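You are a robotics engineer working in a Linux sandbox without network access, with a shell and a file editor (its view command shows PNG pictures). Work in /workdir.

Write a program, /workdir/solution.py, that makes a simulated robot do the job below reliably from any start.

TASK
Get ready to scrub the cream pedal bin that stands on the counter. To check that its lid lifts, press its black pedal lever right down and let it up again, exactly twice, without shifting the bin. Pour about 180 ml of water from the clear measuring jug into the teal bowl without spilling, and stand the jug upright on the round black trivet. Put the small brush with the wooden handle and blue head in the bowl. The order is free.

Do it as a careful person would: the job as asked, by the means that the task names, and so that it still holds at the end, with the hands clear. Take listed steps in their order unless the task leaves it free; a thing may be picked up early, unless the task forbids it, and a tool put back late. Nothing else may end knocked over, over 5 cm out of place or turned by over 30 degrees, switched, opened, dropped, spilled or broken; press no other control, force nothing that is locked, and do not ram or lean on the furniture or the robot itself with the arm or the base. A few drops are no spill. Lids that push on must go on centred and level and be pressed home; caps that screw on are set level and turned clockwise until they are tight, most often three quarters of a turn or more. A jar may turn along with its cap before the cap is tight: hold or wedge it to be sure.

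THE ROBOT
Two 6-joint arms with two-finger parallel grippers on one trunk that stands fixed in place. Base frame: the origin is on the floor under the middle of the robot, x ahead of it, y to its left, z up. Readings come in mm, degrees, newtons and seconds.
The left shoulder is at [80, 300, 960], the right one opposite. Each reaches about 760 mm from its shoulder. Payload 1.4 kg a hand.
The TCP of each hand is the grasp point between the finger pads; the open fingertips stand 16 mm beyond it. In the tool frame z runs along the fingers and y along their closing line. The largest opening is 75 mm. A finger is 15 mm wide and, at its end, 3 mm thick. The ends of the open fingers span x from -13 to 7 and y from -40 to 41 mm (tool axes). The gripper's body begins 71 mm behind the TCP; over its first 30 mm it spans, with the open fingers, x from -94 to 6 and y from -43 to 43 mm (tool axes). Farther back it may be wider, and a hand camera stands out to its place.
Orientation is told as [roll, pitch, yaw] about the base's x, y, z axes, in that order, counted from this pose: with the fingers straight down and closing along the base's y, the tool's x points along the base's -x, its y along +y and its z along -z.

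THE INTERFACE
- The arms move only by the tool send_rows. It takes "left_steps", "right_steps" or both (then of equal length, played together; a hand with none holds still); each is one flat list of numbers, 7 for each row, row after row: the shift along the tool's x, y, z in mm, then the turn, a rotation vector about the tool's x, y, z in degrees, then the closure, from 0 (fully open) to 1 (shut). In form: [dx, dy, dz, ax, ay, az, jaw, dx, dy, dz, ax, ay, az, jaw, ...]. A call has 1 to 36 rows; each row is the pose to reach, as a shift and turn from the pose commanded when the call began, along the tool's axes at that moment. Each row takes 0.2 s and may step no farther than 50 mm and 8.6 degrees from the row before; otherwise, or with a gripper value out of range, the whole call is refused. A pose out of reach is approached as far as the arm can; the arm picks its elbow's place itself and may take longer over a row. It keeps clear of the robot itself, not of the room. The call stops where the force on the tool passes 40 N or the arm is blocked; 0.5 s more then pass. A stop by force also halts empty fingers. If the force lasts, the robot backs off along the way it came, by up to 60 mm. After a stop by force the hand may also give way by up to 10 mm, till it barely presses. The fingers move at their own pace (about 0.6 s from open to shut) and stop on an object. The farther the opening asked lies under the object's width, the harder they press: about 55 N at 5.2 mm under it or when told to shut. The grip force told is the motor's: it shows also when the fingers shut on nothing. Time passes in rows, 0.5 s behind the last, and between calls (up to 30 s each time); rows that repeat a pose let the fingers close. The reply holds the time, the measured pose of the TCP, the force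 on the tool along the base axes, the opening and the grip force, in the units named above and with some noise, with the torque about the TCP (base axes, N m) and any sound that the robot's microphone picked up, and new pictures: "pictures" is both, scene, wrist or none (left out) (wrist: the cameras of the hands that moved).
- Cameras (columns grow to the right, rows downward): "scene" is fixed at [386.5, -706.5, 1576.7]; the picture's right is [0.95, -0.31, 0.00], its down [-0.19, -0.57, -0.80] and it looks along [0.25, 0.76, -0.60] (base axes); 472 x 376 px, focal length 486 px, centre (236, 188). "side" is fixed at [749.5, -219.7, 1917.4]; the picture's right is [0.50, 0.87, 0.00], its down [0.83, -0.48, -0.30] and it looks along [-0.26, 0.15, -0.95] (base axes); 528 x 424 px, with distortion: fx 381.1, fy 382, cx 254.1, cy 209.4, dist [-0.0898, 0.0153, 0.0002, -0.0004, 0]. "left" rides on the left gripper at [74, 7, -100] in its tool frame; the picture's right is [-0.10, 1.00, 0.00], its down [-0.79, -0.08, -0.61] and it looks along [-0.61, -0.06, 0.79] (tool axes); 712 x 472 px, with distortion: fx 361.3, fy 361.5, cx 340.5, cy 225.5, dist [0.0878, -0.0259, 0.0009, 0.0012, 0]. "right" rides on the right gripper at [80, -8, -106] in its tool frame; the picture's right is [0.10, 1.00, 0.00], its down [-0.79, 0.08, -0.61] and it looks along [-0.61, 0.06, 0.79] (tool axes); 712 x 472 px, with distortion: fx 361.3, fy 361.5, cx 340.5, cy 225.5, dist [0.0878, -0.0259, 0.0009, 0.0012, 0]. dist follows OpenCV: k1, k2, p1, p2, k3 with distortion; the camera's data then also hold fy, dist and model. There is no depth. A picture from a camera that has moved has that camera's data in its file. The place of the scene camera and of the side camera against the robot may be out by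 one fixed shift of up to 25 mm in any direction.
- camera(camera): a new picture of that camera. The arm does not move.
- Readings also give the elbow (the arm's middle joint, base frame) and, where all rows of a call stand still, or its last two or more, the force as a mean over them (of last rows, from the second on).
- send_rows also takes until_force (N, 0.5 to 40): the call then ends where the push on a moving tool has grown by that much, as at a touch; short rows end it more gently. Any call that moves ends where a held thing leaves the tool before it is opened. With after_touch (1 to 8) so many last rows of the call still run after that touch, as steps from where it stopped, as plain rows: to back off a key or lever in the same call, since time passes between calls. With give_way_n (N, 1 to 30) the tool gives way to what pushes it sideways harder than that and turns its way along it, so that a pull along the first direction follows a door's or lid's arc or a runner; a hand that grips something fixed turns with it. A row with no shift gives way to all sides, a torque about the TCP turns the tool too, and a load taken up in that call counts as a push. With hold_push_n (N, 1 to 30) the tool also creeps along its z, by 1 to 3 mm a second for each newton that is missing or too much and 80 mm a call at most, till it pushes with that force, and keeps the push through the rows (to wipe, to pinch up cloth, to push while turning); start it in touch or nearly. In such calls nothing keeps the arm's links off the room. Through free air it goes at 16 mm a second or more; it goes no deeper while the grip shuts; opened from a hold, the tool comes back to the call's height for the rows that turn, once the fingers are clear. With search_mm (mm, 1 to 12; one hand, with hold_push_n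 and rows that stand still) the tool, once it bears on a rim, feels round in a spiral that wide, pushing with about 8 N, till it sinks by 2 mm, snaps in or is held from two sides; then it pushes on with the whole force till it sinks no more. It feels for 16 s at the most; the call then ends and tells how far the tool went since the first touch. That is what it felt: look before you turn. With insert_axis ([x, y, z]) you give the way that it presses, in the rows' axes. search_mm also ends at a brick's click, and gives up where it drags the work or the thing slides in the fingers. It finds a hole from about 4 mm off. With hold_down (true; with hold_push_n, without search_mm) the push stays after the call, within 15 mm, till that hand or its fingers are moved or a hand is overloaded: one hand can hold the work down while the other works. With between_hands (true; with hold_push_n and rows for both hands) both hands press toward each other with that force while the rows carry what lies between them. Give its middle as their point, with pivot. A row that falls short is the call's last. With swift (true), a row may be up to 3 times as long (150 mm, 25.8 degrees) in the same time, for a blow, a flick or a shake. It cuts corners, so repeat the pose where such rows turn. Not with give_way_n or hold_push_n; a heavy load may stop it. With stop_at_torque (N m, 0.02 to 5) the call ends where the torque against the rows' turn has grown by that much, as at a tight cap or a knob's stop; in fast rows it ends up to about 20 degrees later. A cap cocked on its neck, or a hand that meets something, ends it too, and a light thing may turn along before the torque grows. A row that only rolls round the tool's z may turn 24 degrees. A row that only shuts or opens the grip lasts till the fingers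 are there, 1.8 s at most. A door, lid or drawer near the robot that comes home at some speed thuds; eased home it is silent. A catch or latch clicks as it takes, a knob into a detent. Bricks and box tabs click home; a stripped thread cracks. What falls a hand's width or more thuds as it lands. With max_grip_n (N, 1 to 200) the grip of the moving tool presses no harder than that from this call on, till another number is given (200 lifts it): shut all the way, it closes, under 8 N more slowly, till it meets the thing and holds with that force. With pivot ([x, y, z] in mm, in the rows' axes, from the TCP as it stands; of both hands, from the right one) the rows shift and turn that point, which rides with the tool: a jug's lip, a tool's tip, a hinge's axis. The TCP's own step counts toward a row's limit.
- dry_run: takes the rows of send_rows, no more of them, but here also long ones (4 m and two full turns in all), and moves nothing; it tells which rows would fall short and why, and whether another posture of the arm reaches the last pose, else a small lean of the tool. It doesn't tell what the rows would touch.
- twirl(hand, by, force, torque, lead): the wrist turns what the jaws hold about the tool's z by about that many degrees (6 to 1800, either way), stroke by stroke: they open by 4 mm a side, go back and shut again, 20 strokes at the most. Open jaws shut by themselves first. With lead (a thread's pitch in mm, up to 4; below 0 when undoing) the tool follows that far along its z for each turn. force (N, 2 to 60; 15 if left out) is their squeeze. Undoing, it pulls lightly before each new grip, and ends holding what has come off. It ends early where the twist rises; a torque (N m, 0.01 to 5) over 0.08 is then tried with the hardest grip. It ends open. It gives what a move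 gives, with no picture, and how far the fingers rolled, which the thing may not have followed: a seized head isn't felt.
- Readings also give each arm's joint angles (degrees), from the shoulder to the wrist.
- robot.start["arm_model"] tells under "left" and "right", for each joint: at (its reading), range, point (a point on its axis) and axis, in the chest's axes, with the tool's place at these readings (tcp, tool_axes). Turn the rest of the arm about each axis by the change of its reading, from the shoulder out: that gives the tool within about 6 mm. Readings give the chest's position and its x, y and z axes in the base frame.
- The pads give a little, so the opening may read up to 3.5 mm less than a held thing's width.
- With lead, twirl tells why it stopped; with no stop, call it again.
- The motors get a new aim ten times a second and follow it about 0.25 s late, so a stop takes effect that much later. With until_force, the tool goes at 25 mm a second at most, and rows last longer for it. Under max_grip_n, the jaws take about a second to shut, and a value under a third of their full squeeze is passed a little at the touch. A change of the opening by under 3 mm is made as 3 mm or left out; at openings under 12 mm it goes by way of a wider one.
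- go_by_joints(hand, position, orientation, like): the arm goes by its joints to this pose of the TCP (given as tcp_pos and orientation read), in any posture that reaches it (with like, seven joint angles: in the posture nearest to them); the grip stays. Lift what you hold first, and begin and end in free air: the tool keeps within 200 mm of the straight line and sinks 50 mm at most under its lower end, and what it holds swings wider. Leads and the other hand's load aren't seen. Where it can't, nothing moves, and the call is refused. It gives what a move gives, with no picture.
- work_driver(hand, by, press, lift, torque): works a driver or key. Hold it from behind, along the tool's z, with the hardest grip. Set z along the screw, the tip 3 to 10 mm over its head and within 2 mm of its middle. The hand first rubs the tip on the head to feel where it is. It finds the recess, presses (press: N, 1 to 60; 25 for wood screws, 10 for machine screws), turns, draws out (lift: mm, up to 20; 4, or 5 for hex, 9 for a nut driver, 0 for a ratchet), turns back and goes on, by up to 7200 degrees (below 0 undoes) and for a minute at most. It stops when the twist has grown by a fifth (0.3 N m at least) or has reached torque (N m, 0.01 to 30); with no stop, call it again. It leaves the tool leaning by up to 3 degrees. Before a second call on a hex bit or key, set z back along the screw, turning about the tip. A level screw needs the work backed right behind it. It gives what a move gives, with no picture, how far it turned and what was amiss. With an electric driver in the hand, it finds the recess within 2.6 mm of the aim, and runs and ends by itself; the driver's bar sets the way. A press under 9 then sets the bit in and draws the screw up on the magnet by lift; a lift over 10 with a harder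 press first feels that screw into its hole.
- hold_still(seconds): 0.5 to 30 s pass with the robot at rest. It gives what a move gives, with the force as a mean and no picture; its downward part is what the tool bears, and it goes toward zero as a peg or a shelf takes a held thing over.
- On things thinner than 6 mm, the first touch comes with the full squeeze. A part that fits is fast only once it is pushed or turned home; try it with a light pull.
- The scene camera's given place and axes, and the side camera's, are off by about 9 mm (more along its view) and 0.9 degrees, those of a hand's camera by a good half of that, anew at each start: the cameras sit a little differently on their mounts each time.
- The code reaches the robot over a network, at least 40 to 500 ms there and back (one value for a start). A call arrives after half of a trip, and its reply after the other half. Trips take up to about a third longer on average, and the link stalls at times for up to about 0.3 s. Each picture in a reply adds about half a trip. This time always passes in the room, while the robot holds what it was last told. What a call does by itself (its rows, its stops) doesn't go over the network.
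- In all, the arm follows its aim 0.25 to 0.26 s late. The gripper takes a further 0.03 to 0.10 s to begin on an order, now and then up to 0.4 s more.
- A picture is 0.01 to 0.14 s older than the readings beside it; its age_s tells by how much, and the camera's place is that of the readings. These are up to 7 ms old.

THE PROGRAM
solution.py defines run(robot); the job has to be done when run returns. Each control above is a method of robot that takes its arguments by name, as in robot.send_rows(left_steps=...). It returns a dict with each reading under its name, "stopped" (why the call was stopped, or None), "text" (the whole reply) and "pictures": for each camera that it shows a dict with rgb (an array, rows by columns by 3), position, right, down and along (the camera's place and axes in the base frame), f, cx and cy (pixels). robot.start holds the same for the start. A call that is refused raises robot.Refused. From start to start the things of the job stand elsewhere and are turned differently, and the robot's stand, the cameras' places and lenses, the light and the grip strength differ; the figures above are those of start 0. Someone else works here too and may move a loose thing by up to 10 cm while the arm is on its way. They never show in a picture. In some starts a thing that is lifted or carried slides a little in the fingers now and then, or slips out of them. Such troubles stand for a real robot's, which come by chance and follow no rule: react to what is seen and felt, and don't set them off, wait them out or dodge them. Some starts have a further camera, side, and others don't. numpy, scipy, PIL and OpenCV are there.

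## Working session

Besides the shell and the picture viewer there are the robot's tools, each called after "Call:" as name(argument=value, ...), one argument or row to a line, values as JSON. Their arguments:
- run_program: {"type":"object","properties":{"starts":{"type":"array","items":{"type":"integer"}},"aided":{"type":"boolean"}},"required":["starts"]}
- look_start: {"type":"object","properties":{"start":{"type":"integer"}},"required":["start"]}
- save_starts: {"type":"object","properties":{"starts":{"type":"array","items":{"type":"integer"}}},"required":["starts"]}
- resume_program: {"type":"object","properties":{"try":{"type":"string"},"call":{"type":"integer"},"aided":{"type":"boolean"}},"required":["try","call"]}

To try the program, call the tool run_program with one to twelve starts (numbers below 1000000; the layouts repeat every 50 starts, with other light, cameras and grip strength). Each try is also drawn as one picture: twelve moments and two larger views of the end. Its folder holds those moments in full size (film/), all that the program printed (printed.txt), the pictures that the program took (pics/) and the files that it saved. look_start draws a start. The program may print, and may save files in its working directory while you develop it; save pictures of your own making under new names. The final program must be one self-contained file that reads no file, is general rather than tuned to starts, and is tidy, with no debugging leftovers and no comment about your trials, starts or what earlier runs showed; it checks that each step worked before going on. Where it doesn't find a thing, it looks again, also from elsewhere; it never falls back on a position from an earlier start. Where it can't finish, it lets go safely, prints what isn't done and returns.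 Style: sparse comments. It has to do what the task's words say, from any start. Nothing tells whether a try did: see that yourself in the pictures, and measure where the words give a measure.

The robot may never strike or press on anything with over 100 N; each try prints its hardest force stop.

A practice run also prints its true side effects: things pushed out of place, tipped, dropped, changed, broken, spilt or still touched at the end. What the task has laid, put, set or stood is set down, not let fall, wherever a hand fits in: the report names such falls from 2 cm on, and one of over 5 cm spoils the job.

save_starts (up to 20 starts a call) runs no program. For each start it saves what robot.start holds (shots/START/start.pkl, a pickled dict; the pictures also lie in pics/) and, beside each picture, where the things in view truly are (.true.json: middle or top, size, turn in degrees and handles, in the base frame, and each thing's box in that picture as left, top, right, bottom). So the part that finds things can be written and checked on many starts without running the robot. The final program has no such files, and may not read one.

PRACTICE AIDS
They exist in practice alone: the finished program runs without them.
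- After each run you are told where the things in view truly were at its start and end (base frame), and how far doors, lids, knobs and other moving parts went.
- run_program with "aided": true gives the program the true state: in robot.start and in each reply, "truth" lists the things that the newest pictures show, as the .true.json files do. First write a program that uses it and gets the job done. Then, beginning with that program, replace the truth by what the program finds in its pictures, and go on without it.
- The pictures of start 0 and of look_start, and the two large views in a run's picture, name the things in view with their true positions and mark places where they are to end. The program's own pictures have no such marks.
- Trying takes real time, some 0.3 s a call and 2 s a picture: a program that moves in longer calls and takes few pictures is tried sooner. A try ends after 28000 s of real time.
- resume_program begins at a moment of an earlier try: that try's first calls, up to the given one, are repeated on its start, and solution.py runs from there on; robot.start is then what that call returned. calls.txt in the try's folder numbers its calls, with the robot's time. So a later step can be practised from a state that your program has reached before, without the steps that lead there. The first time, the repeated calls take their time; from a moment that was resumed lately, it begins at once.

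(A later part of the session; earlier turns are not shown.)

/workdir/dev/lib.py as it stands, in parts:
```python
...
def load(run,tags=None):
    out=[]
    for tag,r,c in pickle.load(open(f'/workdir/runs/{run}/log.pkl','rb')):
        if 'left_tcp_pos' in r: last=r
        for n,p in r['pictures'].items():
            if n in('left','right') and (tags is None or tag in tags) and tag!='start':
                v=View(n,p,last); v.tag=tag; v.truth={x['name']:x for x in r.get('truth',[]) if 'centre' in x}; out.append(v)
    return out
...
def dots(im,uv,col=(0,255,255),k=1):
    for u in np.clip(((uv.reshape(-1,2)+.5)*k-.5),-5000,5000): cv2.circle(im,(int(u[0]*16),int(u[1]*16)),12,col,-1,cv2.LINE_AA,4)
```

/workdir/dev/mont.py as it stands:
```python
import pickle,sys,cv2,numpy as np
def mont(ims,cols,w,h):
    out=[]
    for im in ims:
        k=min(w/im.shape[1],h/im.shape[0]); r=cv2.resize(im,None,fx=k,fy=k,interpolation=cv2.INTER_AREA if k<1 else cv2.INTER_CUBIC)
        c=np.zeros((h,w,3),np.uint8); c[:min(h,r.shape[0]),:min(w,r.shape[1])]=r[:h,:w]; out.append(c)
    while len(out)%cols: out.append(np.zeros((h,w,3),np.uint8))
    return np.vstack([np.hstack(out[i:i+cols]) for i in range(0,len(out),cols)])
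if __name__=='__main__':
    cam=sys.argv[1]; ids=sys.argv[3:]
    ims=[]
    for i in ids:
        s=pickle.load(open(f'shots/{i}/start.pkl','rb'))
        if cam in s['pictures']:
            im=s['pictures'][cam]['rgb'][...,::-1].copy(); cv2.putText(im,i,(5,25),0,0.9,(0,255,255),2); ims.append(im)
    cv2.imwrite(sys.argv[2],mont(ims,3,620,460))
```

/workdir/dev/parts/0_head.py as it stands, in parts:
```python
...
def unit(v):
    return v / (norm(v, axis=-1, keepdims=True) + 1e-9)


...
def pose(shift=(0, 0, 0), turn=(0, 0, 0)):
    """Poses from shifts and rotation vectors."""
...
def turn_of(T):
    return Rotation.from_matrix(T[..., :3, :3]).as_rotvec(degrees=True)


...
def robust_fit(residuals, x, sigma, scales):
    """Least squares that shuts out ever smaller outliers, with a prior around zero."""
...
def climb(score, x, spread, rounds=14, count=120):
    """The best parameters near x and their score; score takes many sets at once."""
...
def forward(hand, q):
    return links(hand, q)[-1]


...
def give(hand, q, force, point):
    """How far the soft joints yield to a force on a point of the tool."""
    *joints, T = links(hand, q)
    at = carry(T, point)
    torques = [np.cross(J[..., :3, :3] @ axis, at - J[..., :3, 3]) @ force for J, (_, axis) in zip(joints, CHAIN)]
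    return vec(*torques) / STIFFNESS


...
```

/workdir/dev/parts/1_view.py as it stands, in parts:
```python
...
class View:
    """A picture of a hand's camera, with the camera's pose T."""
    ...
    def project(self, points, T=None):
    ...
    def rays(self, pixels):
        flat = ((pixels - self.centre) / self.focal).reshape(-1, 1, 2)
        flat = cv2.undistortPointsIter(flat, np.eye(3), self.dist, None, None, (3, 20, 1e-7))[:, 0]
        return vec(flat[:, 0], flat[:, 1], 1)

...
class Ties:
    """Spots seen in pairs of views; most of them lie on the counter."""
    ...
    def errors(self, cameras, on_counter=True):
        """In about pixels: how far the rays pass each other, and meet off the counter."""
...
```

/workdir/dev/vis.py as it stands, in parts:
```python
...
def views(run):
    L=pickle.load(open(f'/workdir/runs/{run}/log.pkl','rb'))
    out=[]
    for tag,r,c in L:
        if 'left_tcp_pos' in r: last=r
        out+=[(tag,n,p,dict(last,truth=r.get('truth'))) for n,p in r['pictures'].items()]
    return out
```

View /workdir/view/a.png

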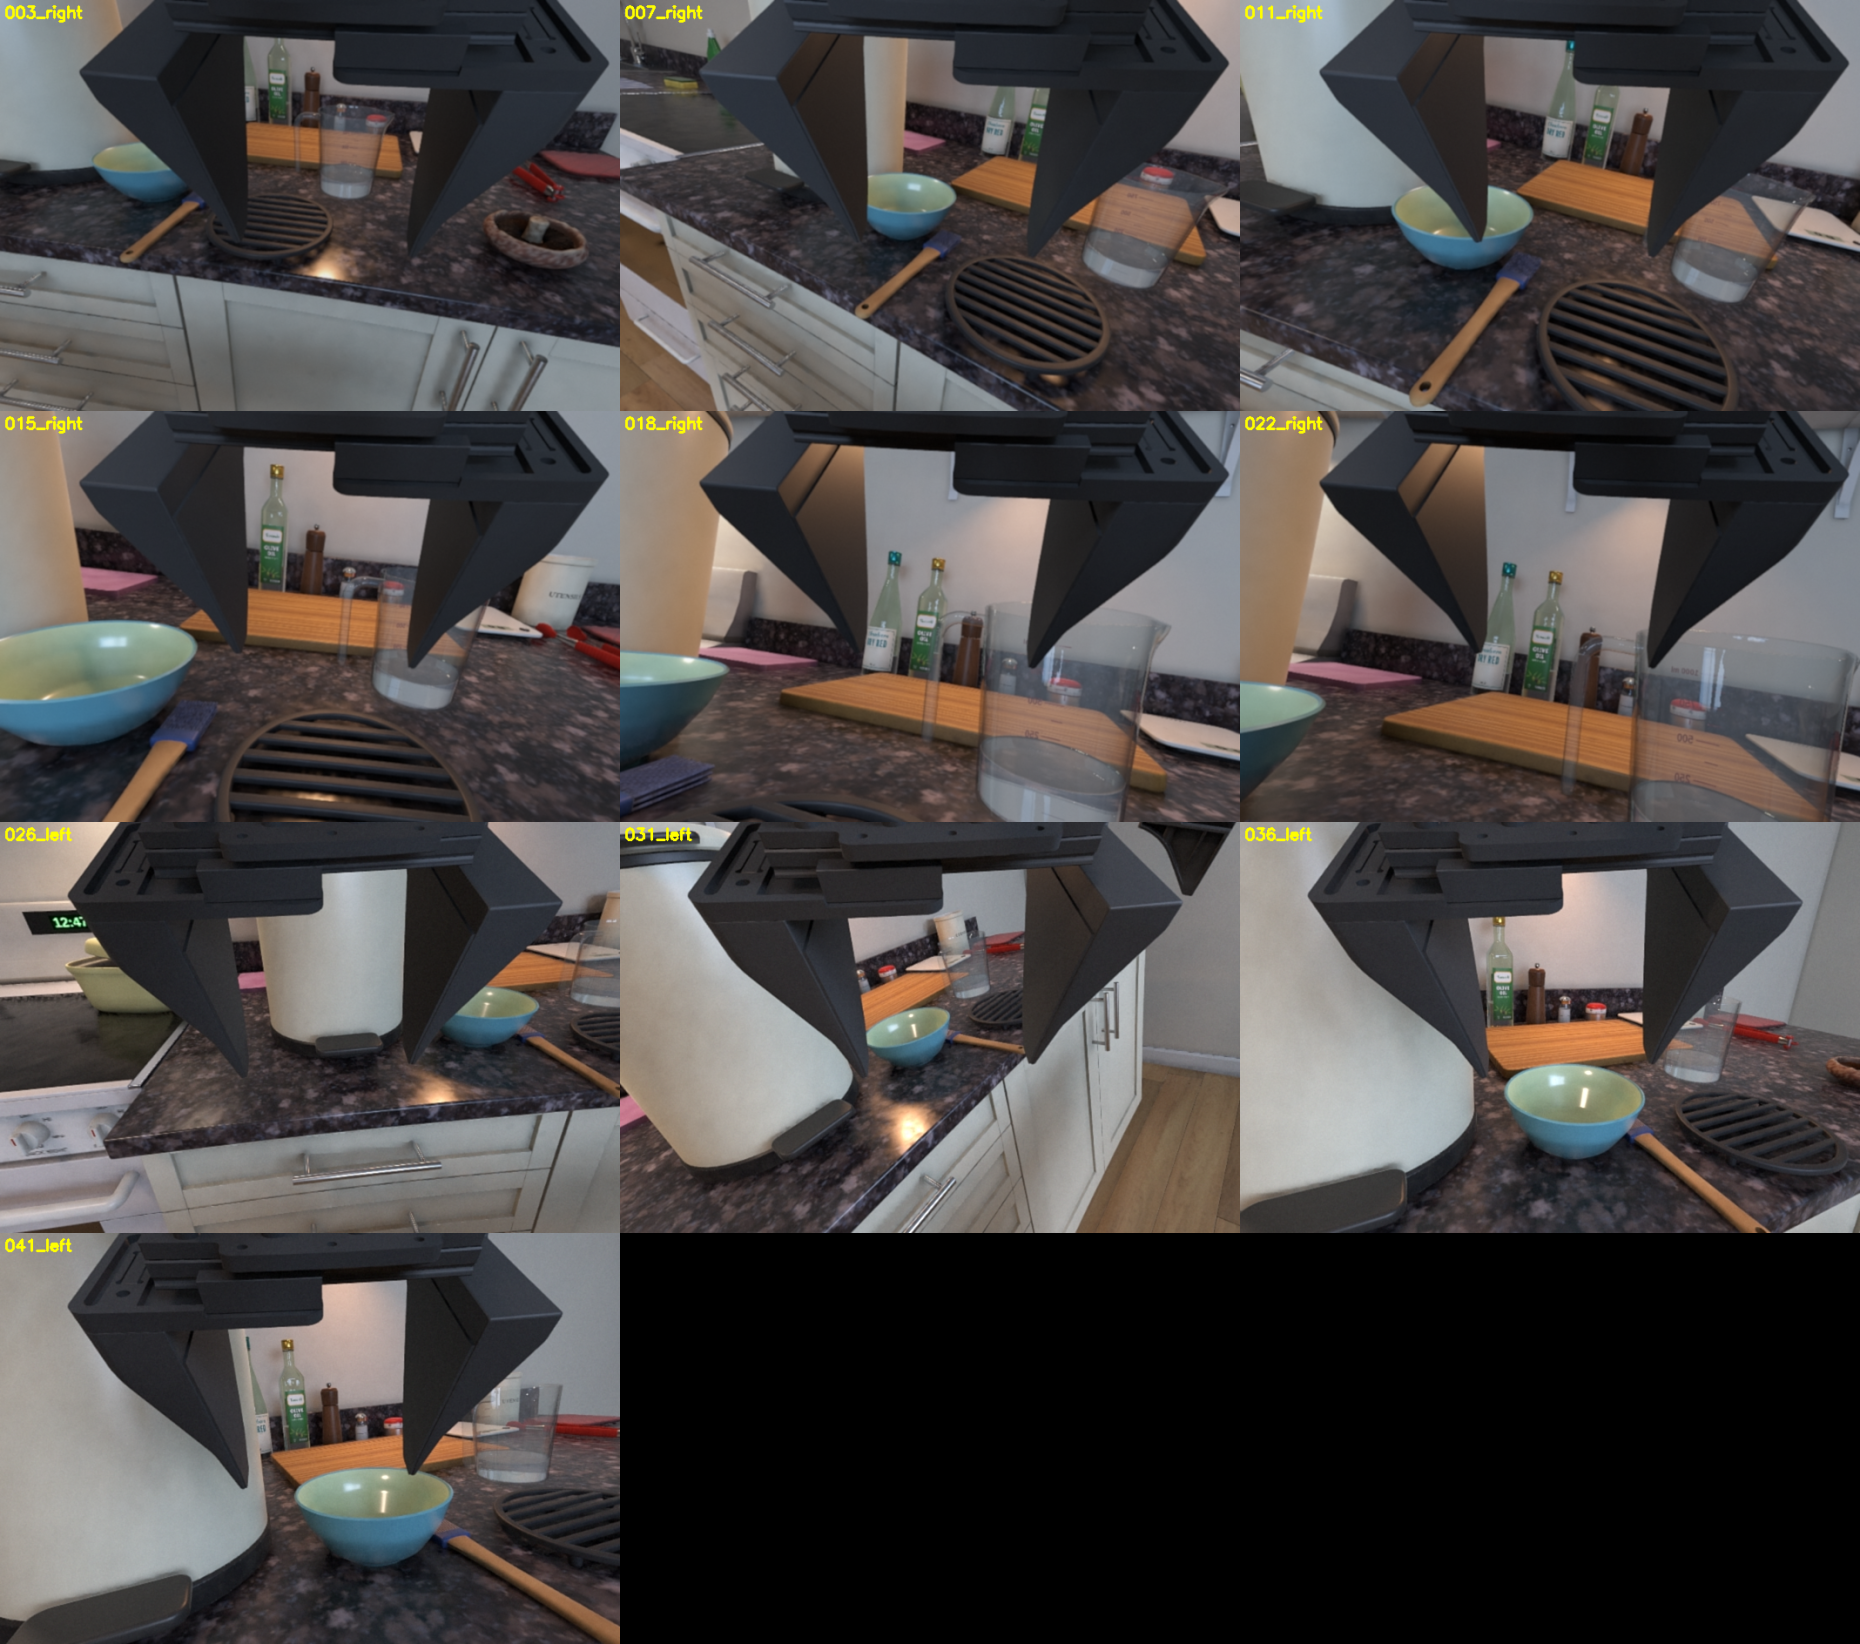

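```bash
cd /workdir/dev && cat > t2.py <<'E'
from lib import *
V=[v for v in load('004_start5',['move']) if v.hand=='right']
m=np.mean([v.rgb for v in V],0); m=(255*(m/m.max())**0.55).astype(np.uint8)[...,::-1]
k=2.6; im=cv2.resize(m[150:],None,fx=k,fy=k,interpolation=cv2.INTER_CUBIC)
for u in range(0,712,50): cv2.line(im,(int(u*k),0),(int(u*k),12),(0,255,255),1); cv2.putText(im,str(u),(int(u*k)+2,24),0,0.5,(0,255,255),1)
for w in range(150,472,50): cv2.line(im,(0,int((w-150)*k)),(12,int((w-150)*k)),(0,255,255),1); cv2.putText(im,str(w),(14,int((w-150)*k)+5),0,0.5,(0,255,255),1)
cv2.imwrite('../view/a.png',im)
import glob
W=[]
for f in sorted(glob.glob('../shots/*/start.pkl')):
    s=pickle.load(open(f,'rb')); W.append((s['left_width'],s['right_width']))
print(W)
E
python3 t2.py
```

```text
[(74.9, 74.9), (75.1, 75.1), (75.0, 75.0), (74.9, 74.9), (75.0, 75.0), (75.0, 75.0), (75.1, 75.1), (74.9, 74.9), (75.0, 75.0), (75.0, 75.0), (75.1, 75.1), (75.0, 75.0), (75.1, 75.1), (74.9, 74.9), (75.0, 75.0), (74.9, 74.9), (75.0, 75.0), (75.0, 75.0), (75.0, 75.0), (74.9, 74.9), (75.0, 75.0), (75.0, 75.0), (74.9, 74.9), (74.9, 74.9), (75.0, 75.0), (75.0, 75.0), (75.1, 75.1), (75.0, 75.0), (75.1, 75.1), (75.1, 75.1), (74.9, 74.9), (75.1, 75.1), (74.9, 74.9), (74.9, 74.9), (75.0, 75.0), (75.0, 75.0), (75.0, 75.0), (75.1, 75.1), (75.0, 75.0), (74.9, 74.9)]
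```

View /workdir/view/a.png

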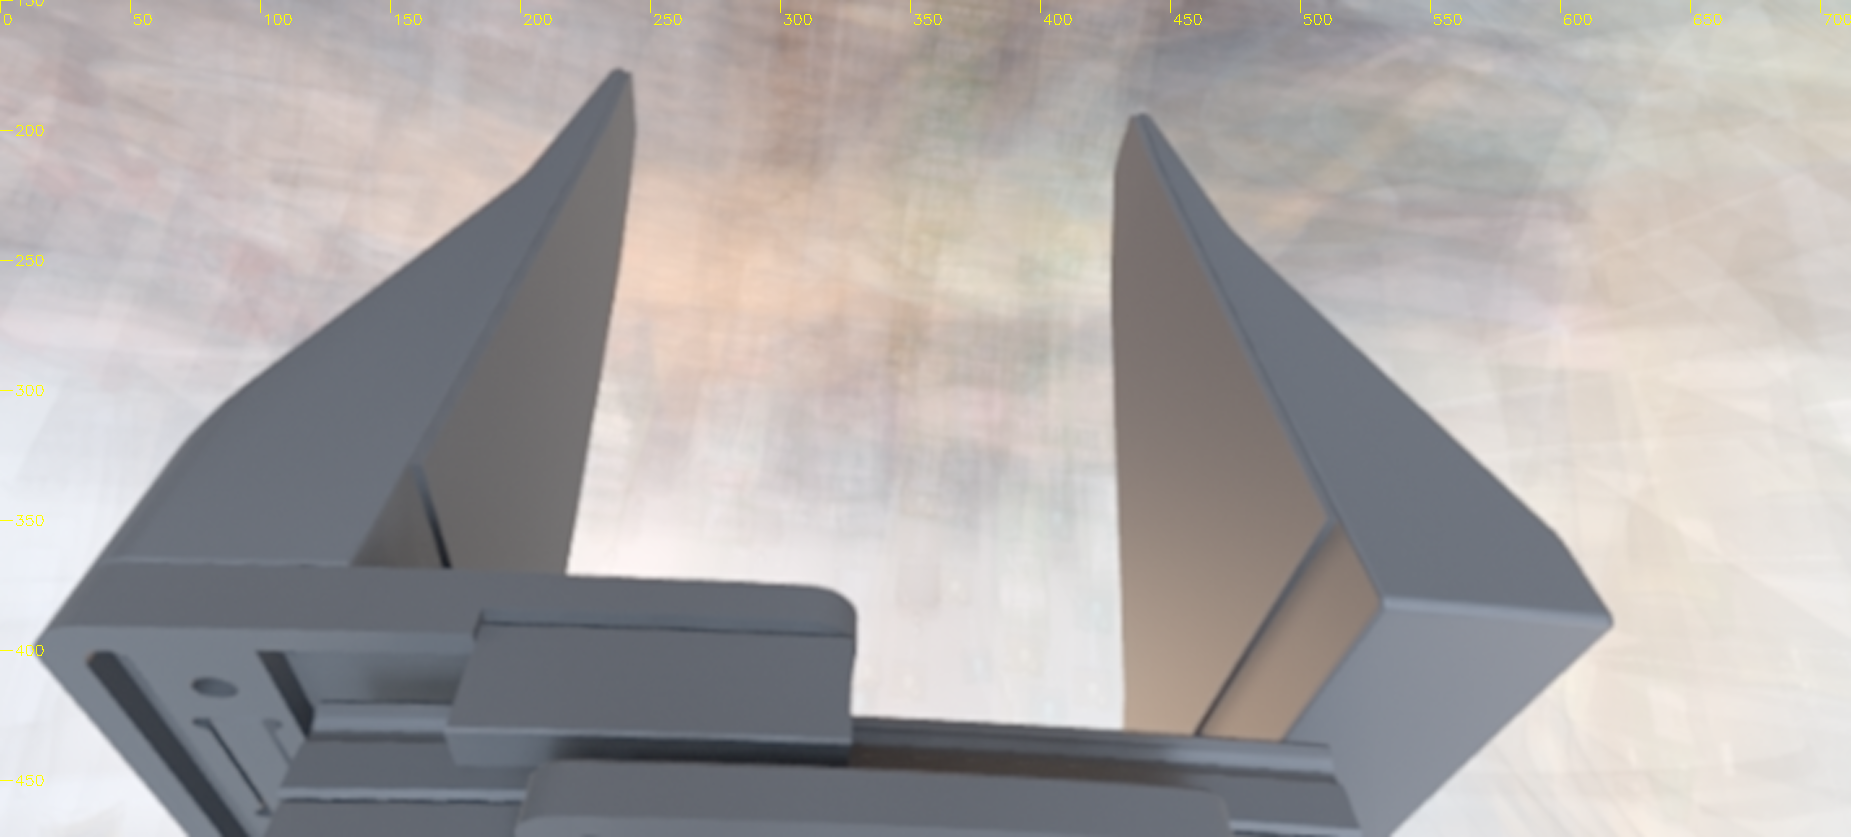

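```bash
cd /workdir/dev && cat > t3.py <<'E'
from lib import *
from scipy.optimize import least_squares
from scipy.sparse import lil_matrix
from scipy.ndimage import map_coordinates
import copy
pics=[]
for n in (5,0,2,8):
    V=load(f'004_start{n}',['move'])
    for h in('right','left'):
        W=[v for v in V if v.hand==h]; v=W[0]; v.g=np.mean([w.rgb.mean(2) for w in W],0); v.name=f'm{n}{h[0]}'; pics.append(v)
for f in sorted(glob.glob('../shots/*/start.pkl')):
    s=pickle.load(open(f,'rb'))
    for h in('right','left'):
        v=View(h,s['pictures'][h],s); v.g=v.rgb.mean(2); v.name=f.split('/')[2]+h[0]; pics.append(v)
print(np.array([np.r_[v.mount[:3,3],turn_of(v.mount)] for v in pics[8:16]]))
x,C=pickle.load(open('cal_004_start5.pkl','rb')); m=x[12+6:24]
v=pics[0]; M=v.mount@pose(m[:3],m[3:])
chains=[([(190,835),(37,641),(100,565),(190,437),(228,400),(520,180),(612,70),(630,72)],0,6),([(630,72),(636,130),(620,260),(569,560)],1,-37.5),
([(580,574),(820,586),(848,597),(857,615),(851,705)],0,6),([(862,716),(1114,730)],0,-60),([(1124,720),(1112,300),(1115,170),(1132,117)],1,37.5),([(1132,117),(1147,114),(1230,228),(1560,537),(1613,621),(1393,835)],0,6)]
P=[];S=[];kind=[]
for pts,ax,val in chains:
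    uv=(np.array(pts,float)+.5)/2.6-.5+[0,150]; r=v.rays(uv)@M[:3,:3].T
    p=M[:3,3]+r*((val-M[ax,3])/r[:,ax])[:,None]; S+=[(len(P)+i,len(P)+i+1) for i in range(len(p)-1)]; P+=list(p); kind+=[(ax,val)]*len(p)
P=np.array(P);S=np.array(S);print(P)
cnt=[max(2,int(norm(np.diff(v.project(P[s],M),axis=0))/14)) for s in S]
si=np.repeat(np.arange(len(S)),cnt); fr=np.concatenate([(np.arange(c)+.5)/c for c in cnt])[:,None]
def pts(P,v):
    Q=P*([1,1,1] if v.hand=='right' else [1,-1,1]); a,b=Q[S[si,0]],Q[S[si,1]]; return a+(b-a)*fr,unit(b-a)*(1 if v.hand=='right' else -1)
def proj(P,v,m):
    p,t=pts(P,v); M=v.mount@pose(m[...,:3],m[...,3:]); uv=v.project(p,M); d=unit(v.project(p+0.1*t,M)-uv); return uv,vec(d[...,1],-d[...,0])
def samp(g,uv): return map_coordinates(g,[uv[...,1],uv[...,0]],order=1,mode='nearest')
ms=[]
for v in pics:
    L=np.log(v.g+15).astype(np.float32); m=np.zeros(6)
    for s,sp in((10,[6,6,10,.01,.01,.01]),(3,[1.5,1.5,2.5,.3,.3,.3])):
        B=cv2.GaussianBlur(L,(0,0),s/1.5)
        def sc(m):
            uv,n=proj(P,v,m); return np.tanh(2*(samp(B,uv+s*n)-samp(B,uv-s*n))).mean(-1)
        m,q=climb(sc,m,sp,8,80)
    v.q=q; ms.append(m); v.L=cv2.GaussianBlur(v.g.astype(np.float32),(0,0),0.8)
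ms=np.array(ms); print(np.array([v.q for v in pics])*10)
pickle.dump((pics,ms,P,S,kind,si,fr),open('grip0.pkl','wb'))
print(ms.mean(0),ms.std(0)); print(ms[:8])
ims=[]
for v,m in list(zip(pics,ms))[6:18]:
    im=cv2.cvtColor(np.clip(v.g*1.5,0,255).astype(np.uint8),cv2.COLOR_GRAY2BGR); dots(im,proj(P,v,m)[0]); ims.append(im)
cv2.imwrite('../view/a.png',mont(ims,3,620,411))
E
time python3 t3.py
```

```text
[[  79.    -7.7 -106.2  -30.6  -27.7   81.2]
 [  74.2    7.1  -99.6  -28.5  -31.3   91.8]
 [  79.5   -7.1 -106.3  -30.6  -27.7   81.1]
 [  79.3    8.1 -106.1  -28.5  -31.5   91.8]
 [  79.2   -7.4 -106.5  -30.5  -27.7   81.2]
 [  79.1    7.9 -106.3  -28.4  -31.3   91.9]
 [  80.1   -7.6 -106.1  -30.5  -27.7   81.1]
 [  80.1    7.9 -106.2  -28.4  -31.4   91.8]]
[[  6.  -45.3 -69.4]
 [  6.  -63.4 -56.6]
 [  6.  -62.8 -50.3]
 [  6.  -63.  -37.6]
 [  6.  -62.  -33.2]
 [  6.  -45.8   4.4]
 [  6.  -40.3  33.8]
 [  6.  -37.5  33.6]
 [  6.1 -37.5  33.4]
 [ -5.5 -37.5  34.2]
 [-19.3 -37.5  17.3]
 [-41.2 -37.5 -21.3]
 [  6.  -24.4 -50.1]
 [  6.   -3.3 -50.4]
 [  6.   -0.8 -51.3]
 [  6.    0.1 -52.9]
 [  6.   -0.3 -60.2]
 [-60.    5.7 -32.4]
 [-60.   43.2 -32.5]
 [-38.3  37.5 -40.7]
 [ -7.3  37.5   3.3]
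 [  5.9  37.5  17.5]
 [ 15.4  37.5  17.4]
 [  6.   43.2  32.5]
 [  6.   46.   33.7]
 [  6.   51.3   5.5]
 [  6.   70.6 -40.1]
 [  6.   70.4 -48.6]
 [  6.   41.4 -67.2]]
[8.7 8.5 8.  7.3 7.5 8.6 7.  8.1 7.7 4.7 7.7 4.4 2.6 3.9 7.6 5.  4.4 3.8 7.  6.1 7.1 6.7 8.2 4.3 4.1 3.4 8.  4.8 2.8 2.3 6.3 4.8 5.  3.8 5.5 3.3 2.4 4.3 7.  6.8 8.1 3.9 4.2 3.6 1.8 4.2 7.7 5.8 3.2
 3.8 4.8 6.4 2.6 3.5 4.8 3.6 7.8 4.9 8.1 4.9 6.6 6.1 8.  5.1 7.7 4.1 8.  3.5 7.7 4.6 7.4 6.  8.  4.8 4.5 3.8 7.9 4.  5.7 5.9 7.9 4.9 4.6 3.  4.  4.  4.9 3.4]
[ 0.5 -8.  -3.8 -0.1 -0.   0.1] [ 4.   6.8 16.1  0.6  0.6  0.7]
[[  3.1 -11.4   4.1  -0.3   0.4   0. ]
 [  0.2 -12.8  -0.1  -1.3   0.1  -0.2]
 [  6.  -15.8   4.2  -0.1   0.4   0.2]
 [ -0.9  -8.  -16.6   0.8   0.1  -0.2]
 [ -2.7  -7.2  -6.1   0.3   0.3   0.2]
 [ -4.  -11.9   0.8  -0.7   0.3   0.3]
 [  3.5  -8.6  18.9  -0.5   0.1   0.2]
 [ -4.   -3.2  14.4   0.1   0.5   0.5]]
real	0m9.904s
user	0m7.217s
sys	0m2.846s
```

View /workdir/view/a.png

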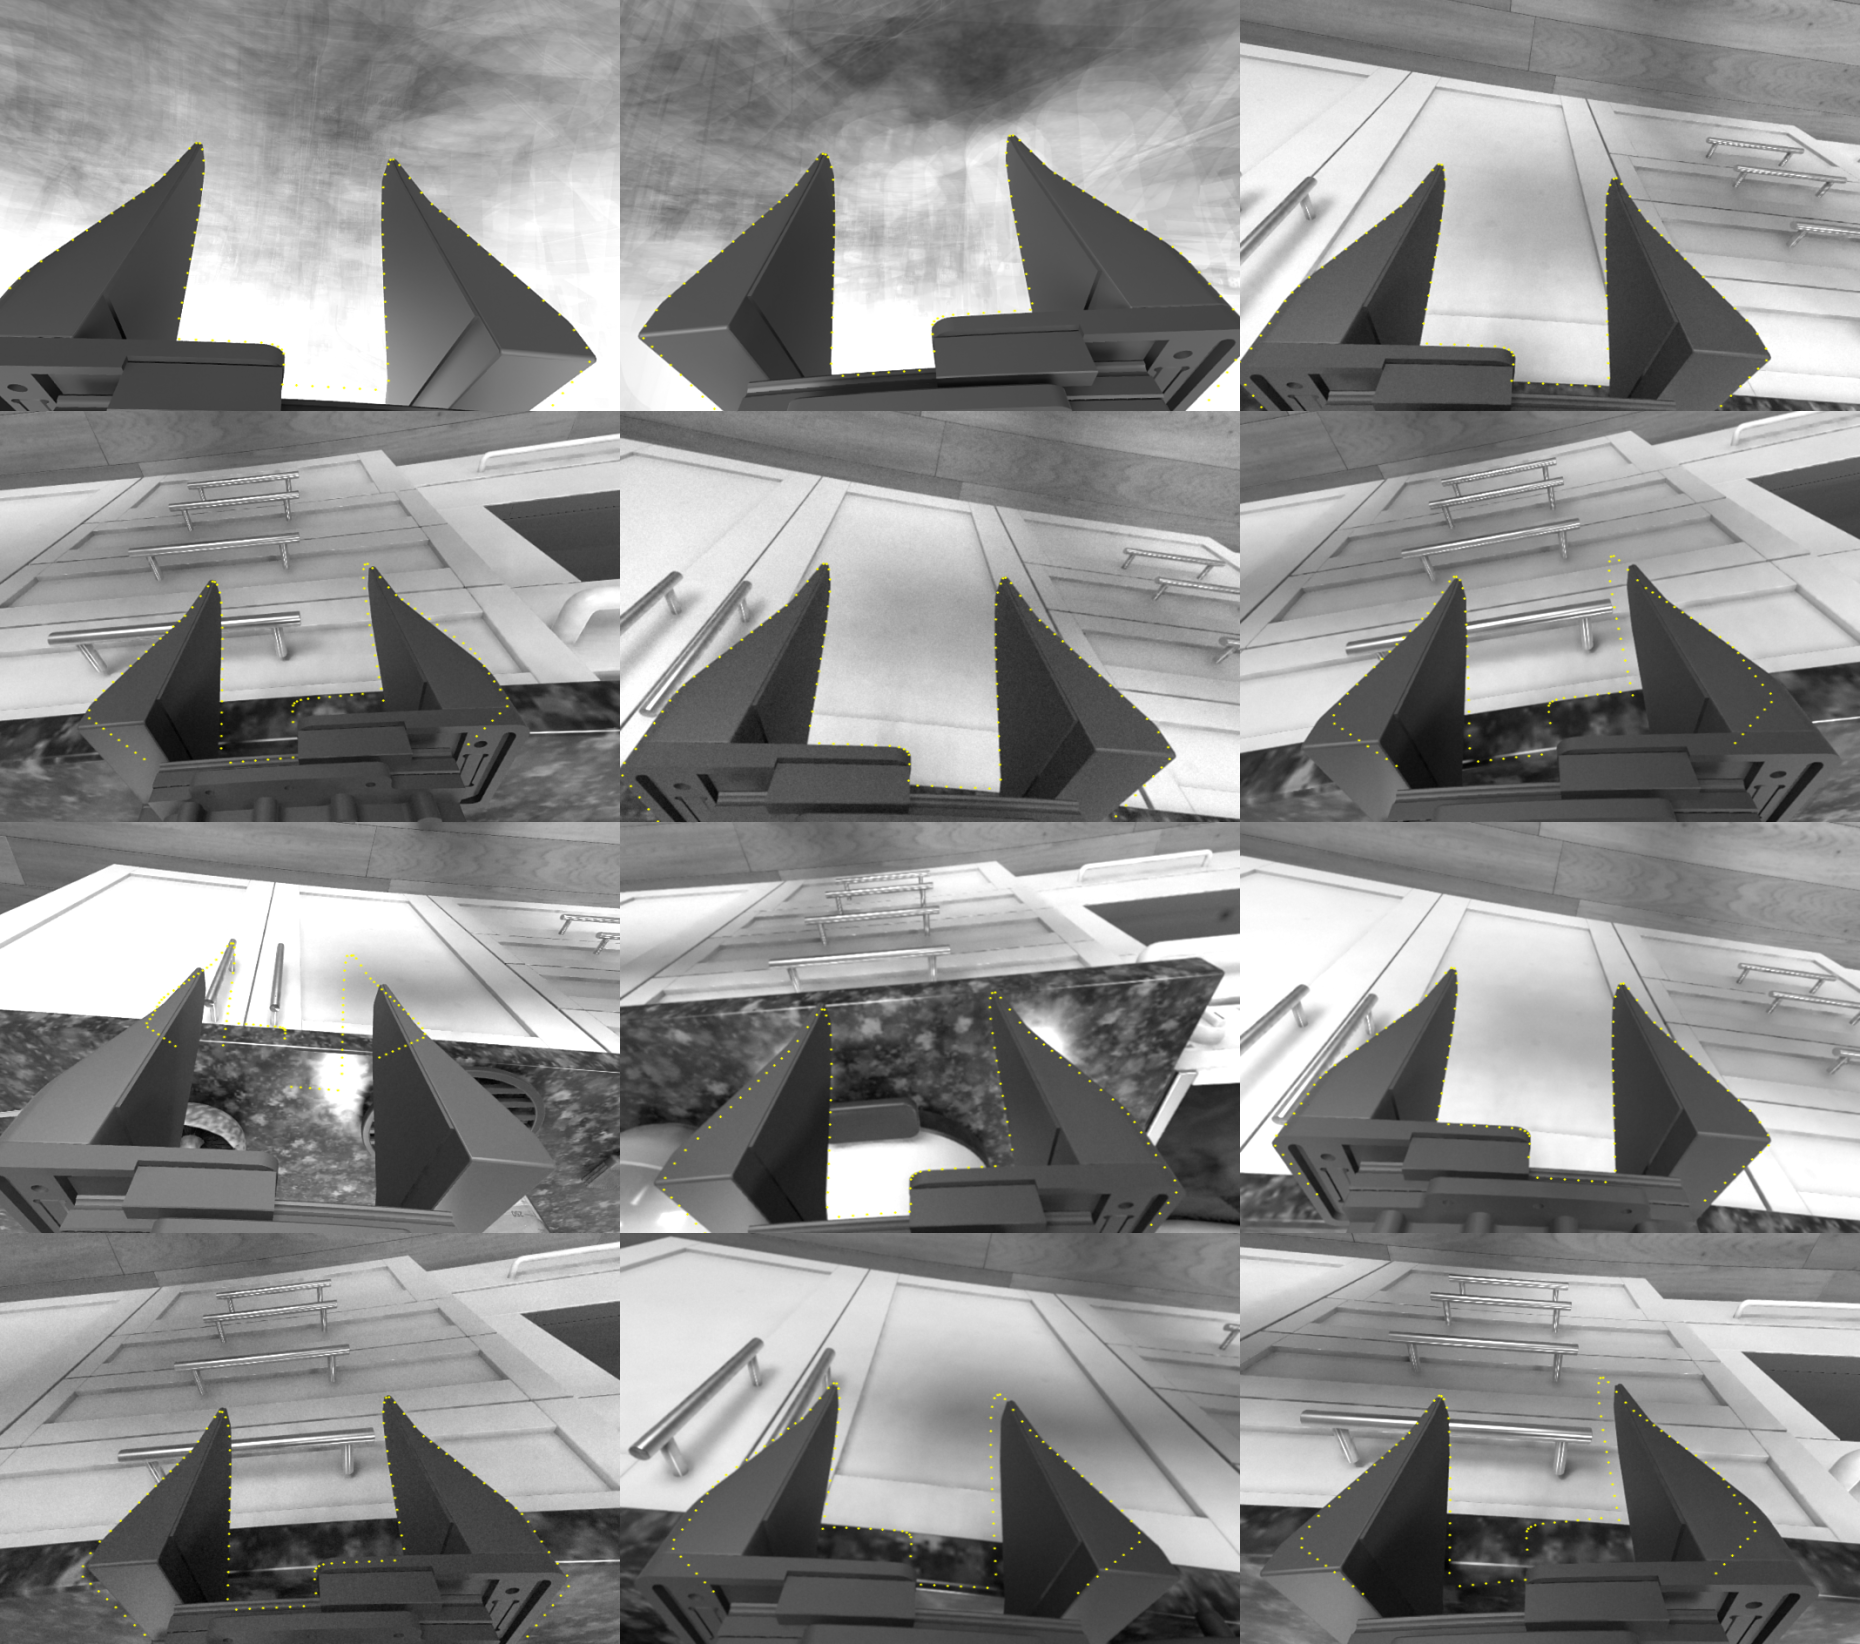

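```bash
cd /workdir/dev && cat > t4.py <<'E'
from lib import *
from scipy.optimize import least_squares
from scipy.ndimage import map_coordinates
pics,ms,P,S,kind,si,fr=pickle.load(open('grip0.pkl','rb'))
ok=[i for i,v in enumerate(pics) if v.q>0.69]; pics=[pics[i] for i in ok]; ms=ms[ok]; print([v.name for v in pics])
def pts(P,v):
    Q=P*([1,1,1] if v.hand=='right' else [1,-1,1]); a,b=Q[S[si,0]],Q[S[si,1]]; return a+(b-a)*fr,unit(b-a)*(1 if v.hand=='right' else -1)
def proj(P,v,m):
    p,t=pts(P,v); M=v.mount@pose(m[...,:3],m[...,3:]); uv=v.project(p,M); d=unit(v.project(p+0.1*t,M)-uv); return uv,vec(d[...,1],-d[...,0])
def samp(g,uv): return map_coordinates(g,[uv[...,1],uv[...,0]],order=1,mode='nearest')
P0=P.copy(); n=P.size; v0=pics[0]; UV0=v0.project(P,v0.mount@pose(ms[0,:3],ms[0,3:]))
pairs=[(7,23),(6,24),(5,25),(8,22),(9,21)]
for R in (16,12,8,5,3,3):
    obs=[]
    for v,m in zip(pics,ms):
        uv,N=proj(P,v,m); o=np.arange(-R,R+.01,.1)[:,None,None]
        g=samp(v.L,uv+(o+.7)*N)-samp(v.L,uv+(o-.7)*N); k=g.argmax(0)
        w=(g.max(0)>6)&(k>0)&(k<len(o)-1)&(uv[:,0]>3)&(uv[:,0]<708)&(uv[:,1]<468)
        obs.append((uv+o[k,0]*N,N,w*(2 if v.name[0]=='m' else 1)))
    def res(x):
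        P=x[:n].reshape(-1,3); M=x[n:].reshape(-1,6)
        r=[((v.project(pts(P,v)[0],v.mount@pose(m[:3],m[3:]))-u)*N).sum(1)*w for v,m,(u,N,w) in zip(pics,M,obs)]
        r=np.concatenate(r); r=np.sign(r)*np.sqrt(np.log1p((r/(R/4))**2))*R/4
        pr=[(M/[5,5,10,.5,.5,.5]).ravel(),[(P[i,a]-val)*(5 if a==1 else .02) for i,(a,val) in enumerate(kind)],
            np.concatenate([(P[a]-P[b]*[1,-1,1])*3 for a,b in pairs]),(P[7]-P[8])*5,(P[22]-P[23])*5,
            (v0.project(P,v0.mount@pose(M[0,:3],M[0,3:]))-UV0).ravel()*.5]
        return np.concatenate([r]+pr)
    s=least_squares(res,np.r_[P.ravel(),ms.ravel()],max_nfev=5); P=s.x[:n].reshape(-1,3); ms=s.x[n:].reshape(-1,6)
    print(R,s.cost,np.median(abs(s.fun[s.fun!=0])))
print(P); print(ms[:8]); 
for h in('left','right'):
    k=[v.hand==h for v in pics]; print(h,sum(k),ms[k].mean(0),ms[k].std(0))
pickle.dump((pics,ms,P,S),open('grip1.pkl','wb'))
E
time python3 t4.py
```

```text
['m5r', 'm5l', 'm0r', 'm0l', 'm2r', 'm2l', 'm8r', 'm8l', '0r', '1r', '105r', '11r', '12r', '13r', '15r', '20r', '21r', '24r', '29r', '3r', '5r', '50r', '51r', '53r', '54r', '55r', '6r', '67r']
16 2767.206337344723 0.3725007630220891
12 2103.3958530815908 0.3063590591924713
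8 1041.8277790532766 0.21035321485024697
5 393.86607511980344 0.17249309841268157
3 167.78176424789106 0.15874146447370296
3 164.56049790390742 0.16500843740285584
[[-24.3 -58.3 -68.1]
 [  3.8 -61.8 -68.1]
 [  5.9 -60.4 -62.5]
 [  5.7 -60.4 -51. ]
 [  7.  -58.6 -47.4]
 [  6.6 -44.2 -12. ]
 [  6.3 -39.6  15.7]
 [  4.7 -37.4  16.6]
 [  4.8 -37.4  16.6]
 [ -5.5 -37.4  16.7]
 [-19.1 -37.5   1.9]
 [-41.1 -37.8 -33.4]
 [  7.4 -24.5 -63.2]
 [  7.6  -5.7 -63.3]
 [  5.8  -3.2 -63.2]
 [  3.2  -2.  -63.2]
 [  1.3  -2.3 -69.4]
 [  0.6  -1.5 -69.7]
 [  0.5  18.8 -69.7]
 [-51.1  37.6 -45.7]
 [-19.1  37.5   1.3]
 [ -5.5  37.4  16.7]
 [  4.7  37.5  16.6]
 [  4.7  37.5  16.6]
 [  6.2  39.5  15.7]
 [  6.7  44.1 -12. ]
 [  7.8  60.2 -54. ]
 [  8.1  60.  -62. ]
 [-36.   59.9 -62.1]]
[[  0.7  -0.8   1.5   0.    0.2  -0.1]
 [  2.1  -0.6  -3.   -0.2   0.5  -0.2]
 [  3.2  -5.5   1.9  -0.2   0.3   0.2]
 [  1.1   0.9 -19.2   0.1   0.4  -0.1]
 [ -4.4   2.5  -8.8   0.2  -0.1  -0. ]
 [ -2.1  -0.2  -2.3   0.2   0.6   0.2]
 [  1.2   1.8  15.4  -0.1  -0.3   0.1]
 [ -1.6   6.   11.3   0.2   0.7   0.5]]
left 4 [-0.1  1.5 -3.3  0.1  0.5  0.1] [ 1.8  2.6 10.8  0.2  0.1  0.3]
right 24 [ 0.4 -0.2  0.7 -0.   0.1 -0. ] [2.5 3.1 5.2 0.3 0.3 0.3]
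real	0m24.855s
user	0m30.446s
sys	0m0.611s
```

```bash
cd /workdir/dev && cat > t5.py <<'E'
from lib import *
pics,ms,P,S=pickle.load(open('grip1.pkl','rb')); MM={v.name:m for v,m in zip(pics,ms)}
out={}
for n in (0,5,8,2):
    V=load(f'004_start{n}',['move'])
    for h in('left','right'):
        Sx=np.array([cv2.GaussianBlur(w.rgb,(0,0),2).max(2) for w in V[::2] if w.hand==h])
        fr=1-cv2.dilate(((np.sort(Sx,0)[-2]<95)*(np.arange(472)[:,None]>150)).astype(np.float32),np.ones((9,9)))
        for v in V:
            if v.hand==h: v.free=fr; m=MM[f'm{n}{h[0]}']; v.mount=v.mount@pose(m[:3],m[3:])
    pairs=[(a,b) for a,b in itertools.combinations(range(len(V)),2) if 15<norm(V[a].T[:3,3]-V[b].T[:3,3])<260]
    ties=Ties(V,pairs); print(len(ties.rays))
    out[n]=(ties,[v.hand for v in V],np.array([v.joints for v in V]),np.array([v.mount for v in V]))
pickle.dump(out,open('ties.pkl','wb'))
E
time python3 t5.py
cat > t6.py <<'E'
from lib import *
D=pickle.load(open('ties.pkl','rb'))
np.set_printoptions(precision=2)
for n,(ties,hands,joints,mounts) in D.items():
    keep=np.random.default_rng(0).random(len(ties.rays))<0.4; ties.rays=ties.rays[keep]; ties.views=ties.views[keep]; R0=ties.rays.copy()
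    which=np.array([h=='right' for h in hands])*1; bases=pose([BASES[h]-BASES['left'] for h in hands])
    tau=give('left',joints,-Z,vec(-44,0,-110))*STIFFNESS/100
    k=12+6+2
    def cams(x):
        own=x[k:].reshape(-1,6)
        return bases@forward('left',joints+x[:12].reshape(2,6)[which]+tau*x[12:18]+own)@mounts
    def res(x,c=True):
        ties.rays=R0.copy(); ties.rays[...,2]+=0.01*x[18:20][which][ties.views]; return ties.errors(cams(x),c)
    sigma=np.r_[np.tile([.7,.7,.7,1.5,1.5,4],2),[.01,.5,.5,.5,.5,.01],1,1,np.tile([.15,.15,.15,.2,.2,.3],len(hands))]
    x=robust_fit(lambda x:res(x,False),0*sigma,sigma,(60,20,6)); x=robust_fit(res,x,sigma,(16,10,6,4,2.5,1.5,1.2,1))
    print(n,x[:6],x[6:12],'grav',x[12:18],'f',x[18:20],'own',x[k:].reshape(-1,6).std(0),np.median(abs(res(x))))
    if n==8: print(np.c_[joints.round(),x[k:].reshape(-1,6)][:24])
    pickle.dump((x,cams(x)),open(f'cal_004_start{n}.pkl','wb'))
E
time python3 t6.py
```

```text
23699
22817
28337
30360
0 [ 0.01 -0.23 -0.25  0.44  0.29  0.7 ] [-0.9  -0.43  0.22  1.07  1.27 -3.38] grav [ 0.    0.11 -0.04  0.48  0.2  -0.  ] f [-0.04  0.15] own [0.1  0.05 0.05 0.06 0.11 0.11] 0.23114827454203163
5 [-0.   -0.15 -1.34 -0.27  0.77  0.84] [-0.   -0.64  0.47  0.76  0.62 -4.12] grav [ 0.    0.17 -0.18  0.62  0.42 -0.  ] f [-0.23  0.04] own [0.12 0.05 0.06 0.07 0.08 0.1 ] 0.2547337713358551
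8 [ 0.61  0.02 -0.01  0.49 -1.   -7.93] [-0.55 -0.41  0.41 -1.21 -2.24 -0.38] grav [ 0.    0.15 -0.21  0.46  0.07 -0.  ] f [-0.13 -0.17] own [0.11 0.06 0.06 0.07 0.1  0.15] 0.19517215555197637
[[ -0.   -16.    78.    93.     1.    -0.    -0.01   0.1   -0.04  -0.01   0.18   0.34]
 [  5.   -13.    71.    96.     9.     2.    -0.15  -0.03   0.08  -0.08   0.05   0.15]
 [ 26.   -10.    70.    94.    -3.     7.    -0.07  -0.02   0.1   -0.07  -0.    -0.01]
 [ 42.    -3.    64.    94.   -14.     8.     0.03  -0.03   0.15  -0.06  -0.2    0.01]
 [ 40.    -0.    63.    92.   -16.    17.     0.23  -0.06   0.05   0.01  -0.09  -0.08]
 [ 38.     3.    63.    90.   -19.    26.     0.17  -0.01  -0.01   0.05  -0.04  -0.11]
 [ 36.     5.    62.    89.   -21.    34.     0.23  -0.01   0.02   0.03  -0.03  -0.04]
 [ 34.     9.    60.    89.   -23.    44.     0.14  -0.05  -0.05   0.09   0.12  -0.14]
 [ 35.    10.    60.    81.   -23.    37.    -0.1   -0.06  -0.02   0.07   0.    -0.02]
 [ 35.    13.    61.    72.   -22.    29.    -0.05  -0.03  -0.03   0.12  -0.04  -0.05]
 [ 27.     8.    68.    65.   -10.    12.     0.12   0.05  -0.     0.    -0.05  -0.04]
 [ 16.     7.    69.    64.     5.    -5.     0.08   0.02   0.02  -0.    -0.08   0.07]
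 [  6.     8.    66.    68.    19.   -22.    -0.04  -0.13   0.05  -0.03   0.01   0.12]
 [  3.    14.    63.    66.    27.   -29.     0.03  -0.05  -0.07   0.06  -0.     0.2 ]
 [  1.    21.    57.    65.    35.   -37.    -0.01  -0.06  -0.05   0.02   0.     0.21]
 [  7.    12.    73.    47.    23.   -20.    -0.2    0.01  -0.02   0.    -0.08   0.11]
 [ 16.     8.    83.    37.     6.    -5.    -0.17   0.12  -0.09   0.06   0.03  -0.01]
 [ 24.     7.    87.    32.   -11.     8.    -0.13   0.08  -0.03   0.01   0.09  -0.14]
 [ 29.     7.    91.    23.   -22.    12.    -0.15   0.     0.03  -0.03   0.09  -0.21]
 [ 34.     9.    93.    14.   -32.    15.    -0.06   0.06  -0.04  -0.04  -0.02  -0.17]
 [ 31.    18.    83.    14.   -29.    13.     0.12   0.03  -0.03  -0.03   0.07  -0.16]
 [ 32.    17.    70.    39.   -28.    18.    -0.04   0.13  -0.04  -0.04  -0.06  -0.15]
 [ 33.    18.    52.    65.   -26.    23.    -0.03  -0.1   -0.    -0.1   -0.11  -0.09]
 [  1.   -16.    77.    93.    -0.     1.     0.05   0.04   0.02  -0.04   0.13   0.23]]
2 [-0.   -0.03 -0.36 -2.32 -0.02  1.09] [-0.    0.18  0.13  1.87 -1.93 -0.48] grav [ 0.    0.01 -0.    0.52 -0.22 -0.  ] f [-0.03  0.15] own [0.1  0.04 0.05 0.07 0.1  0.12] 0.18260291854289862
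real	1m32.977s
user	2m41.150s
sys	0m5.452s

real	0m45.878s
user	0m50.211s
sys	0m1.247s
```

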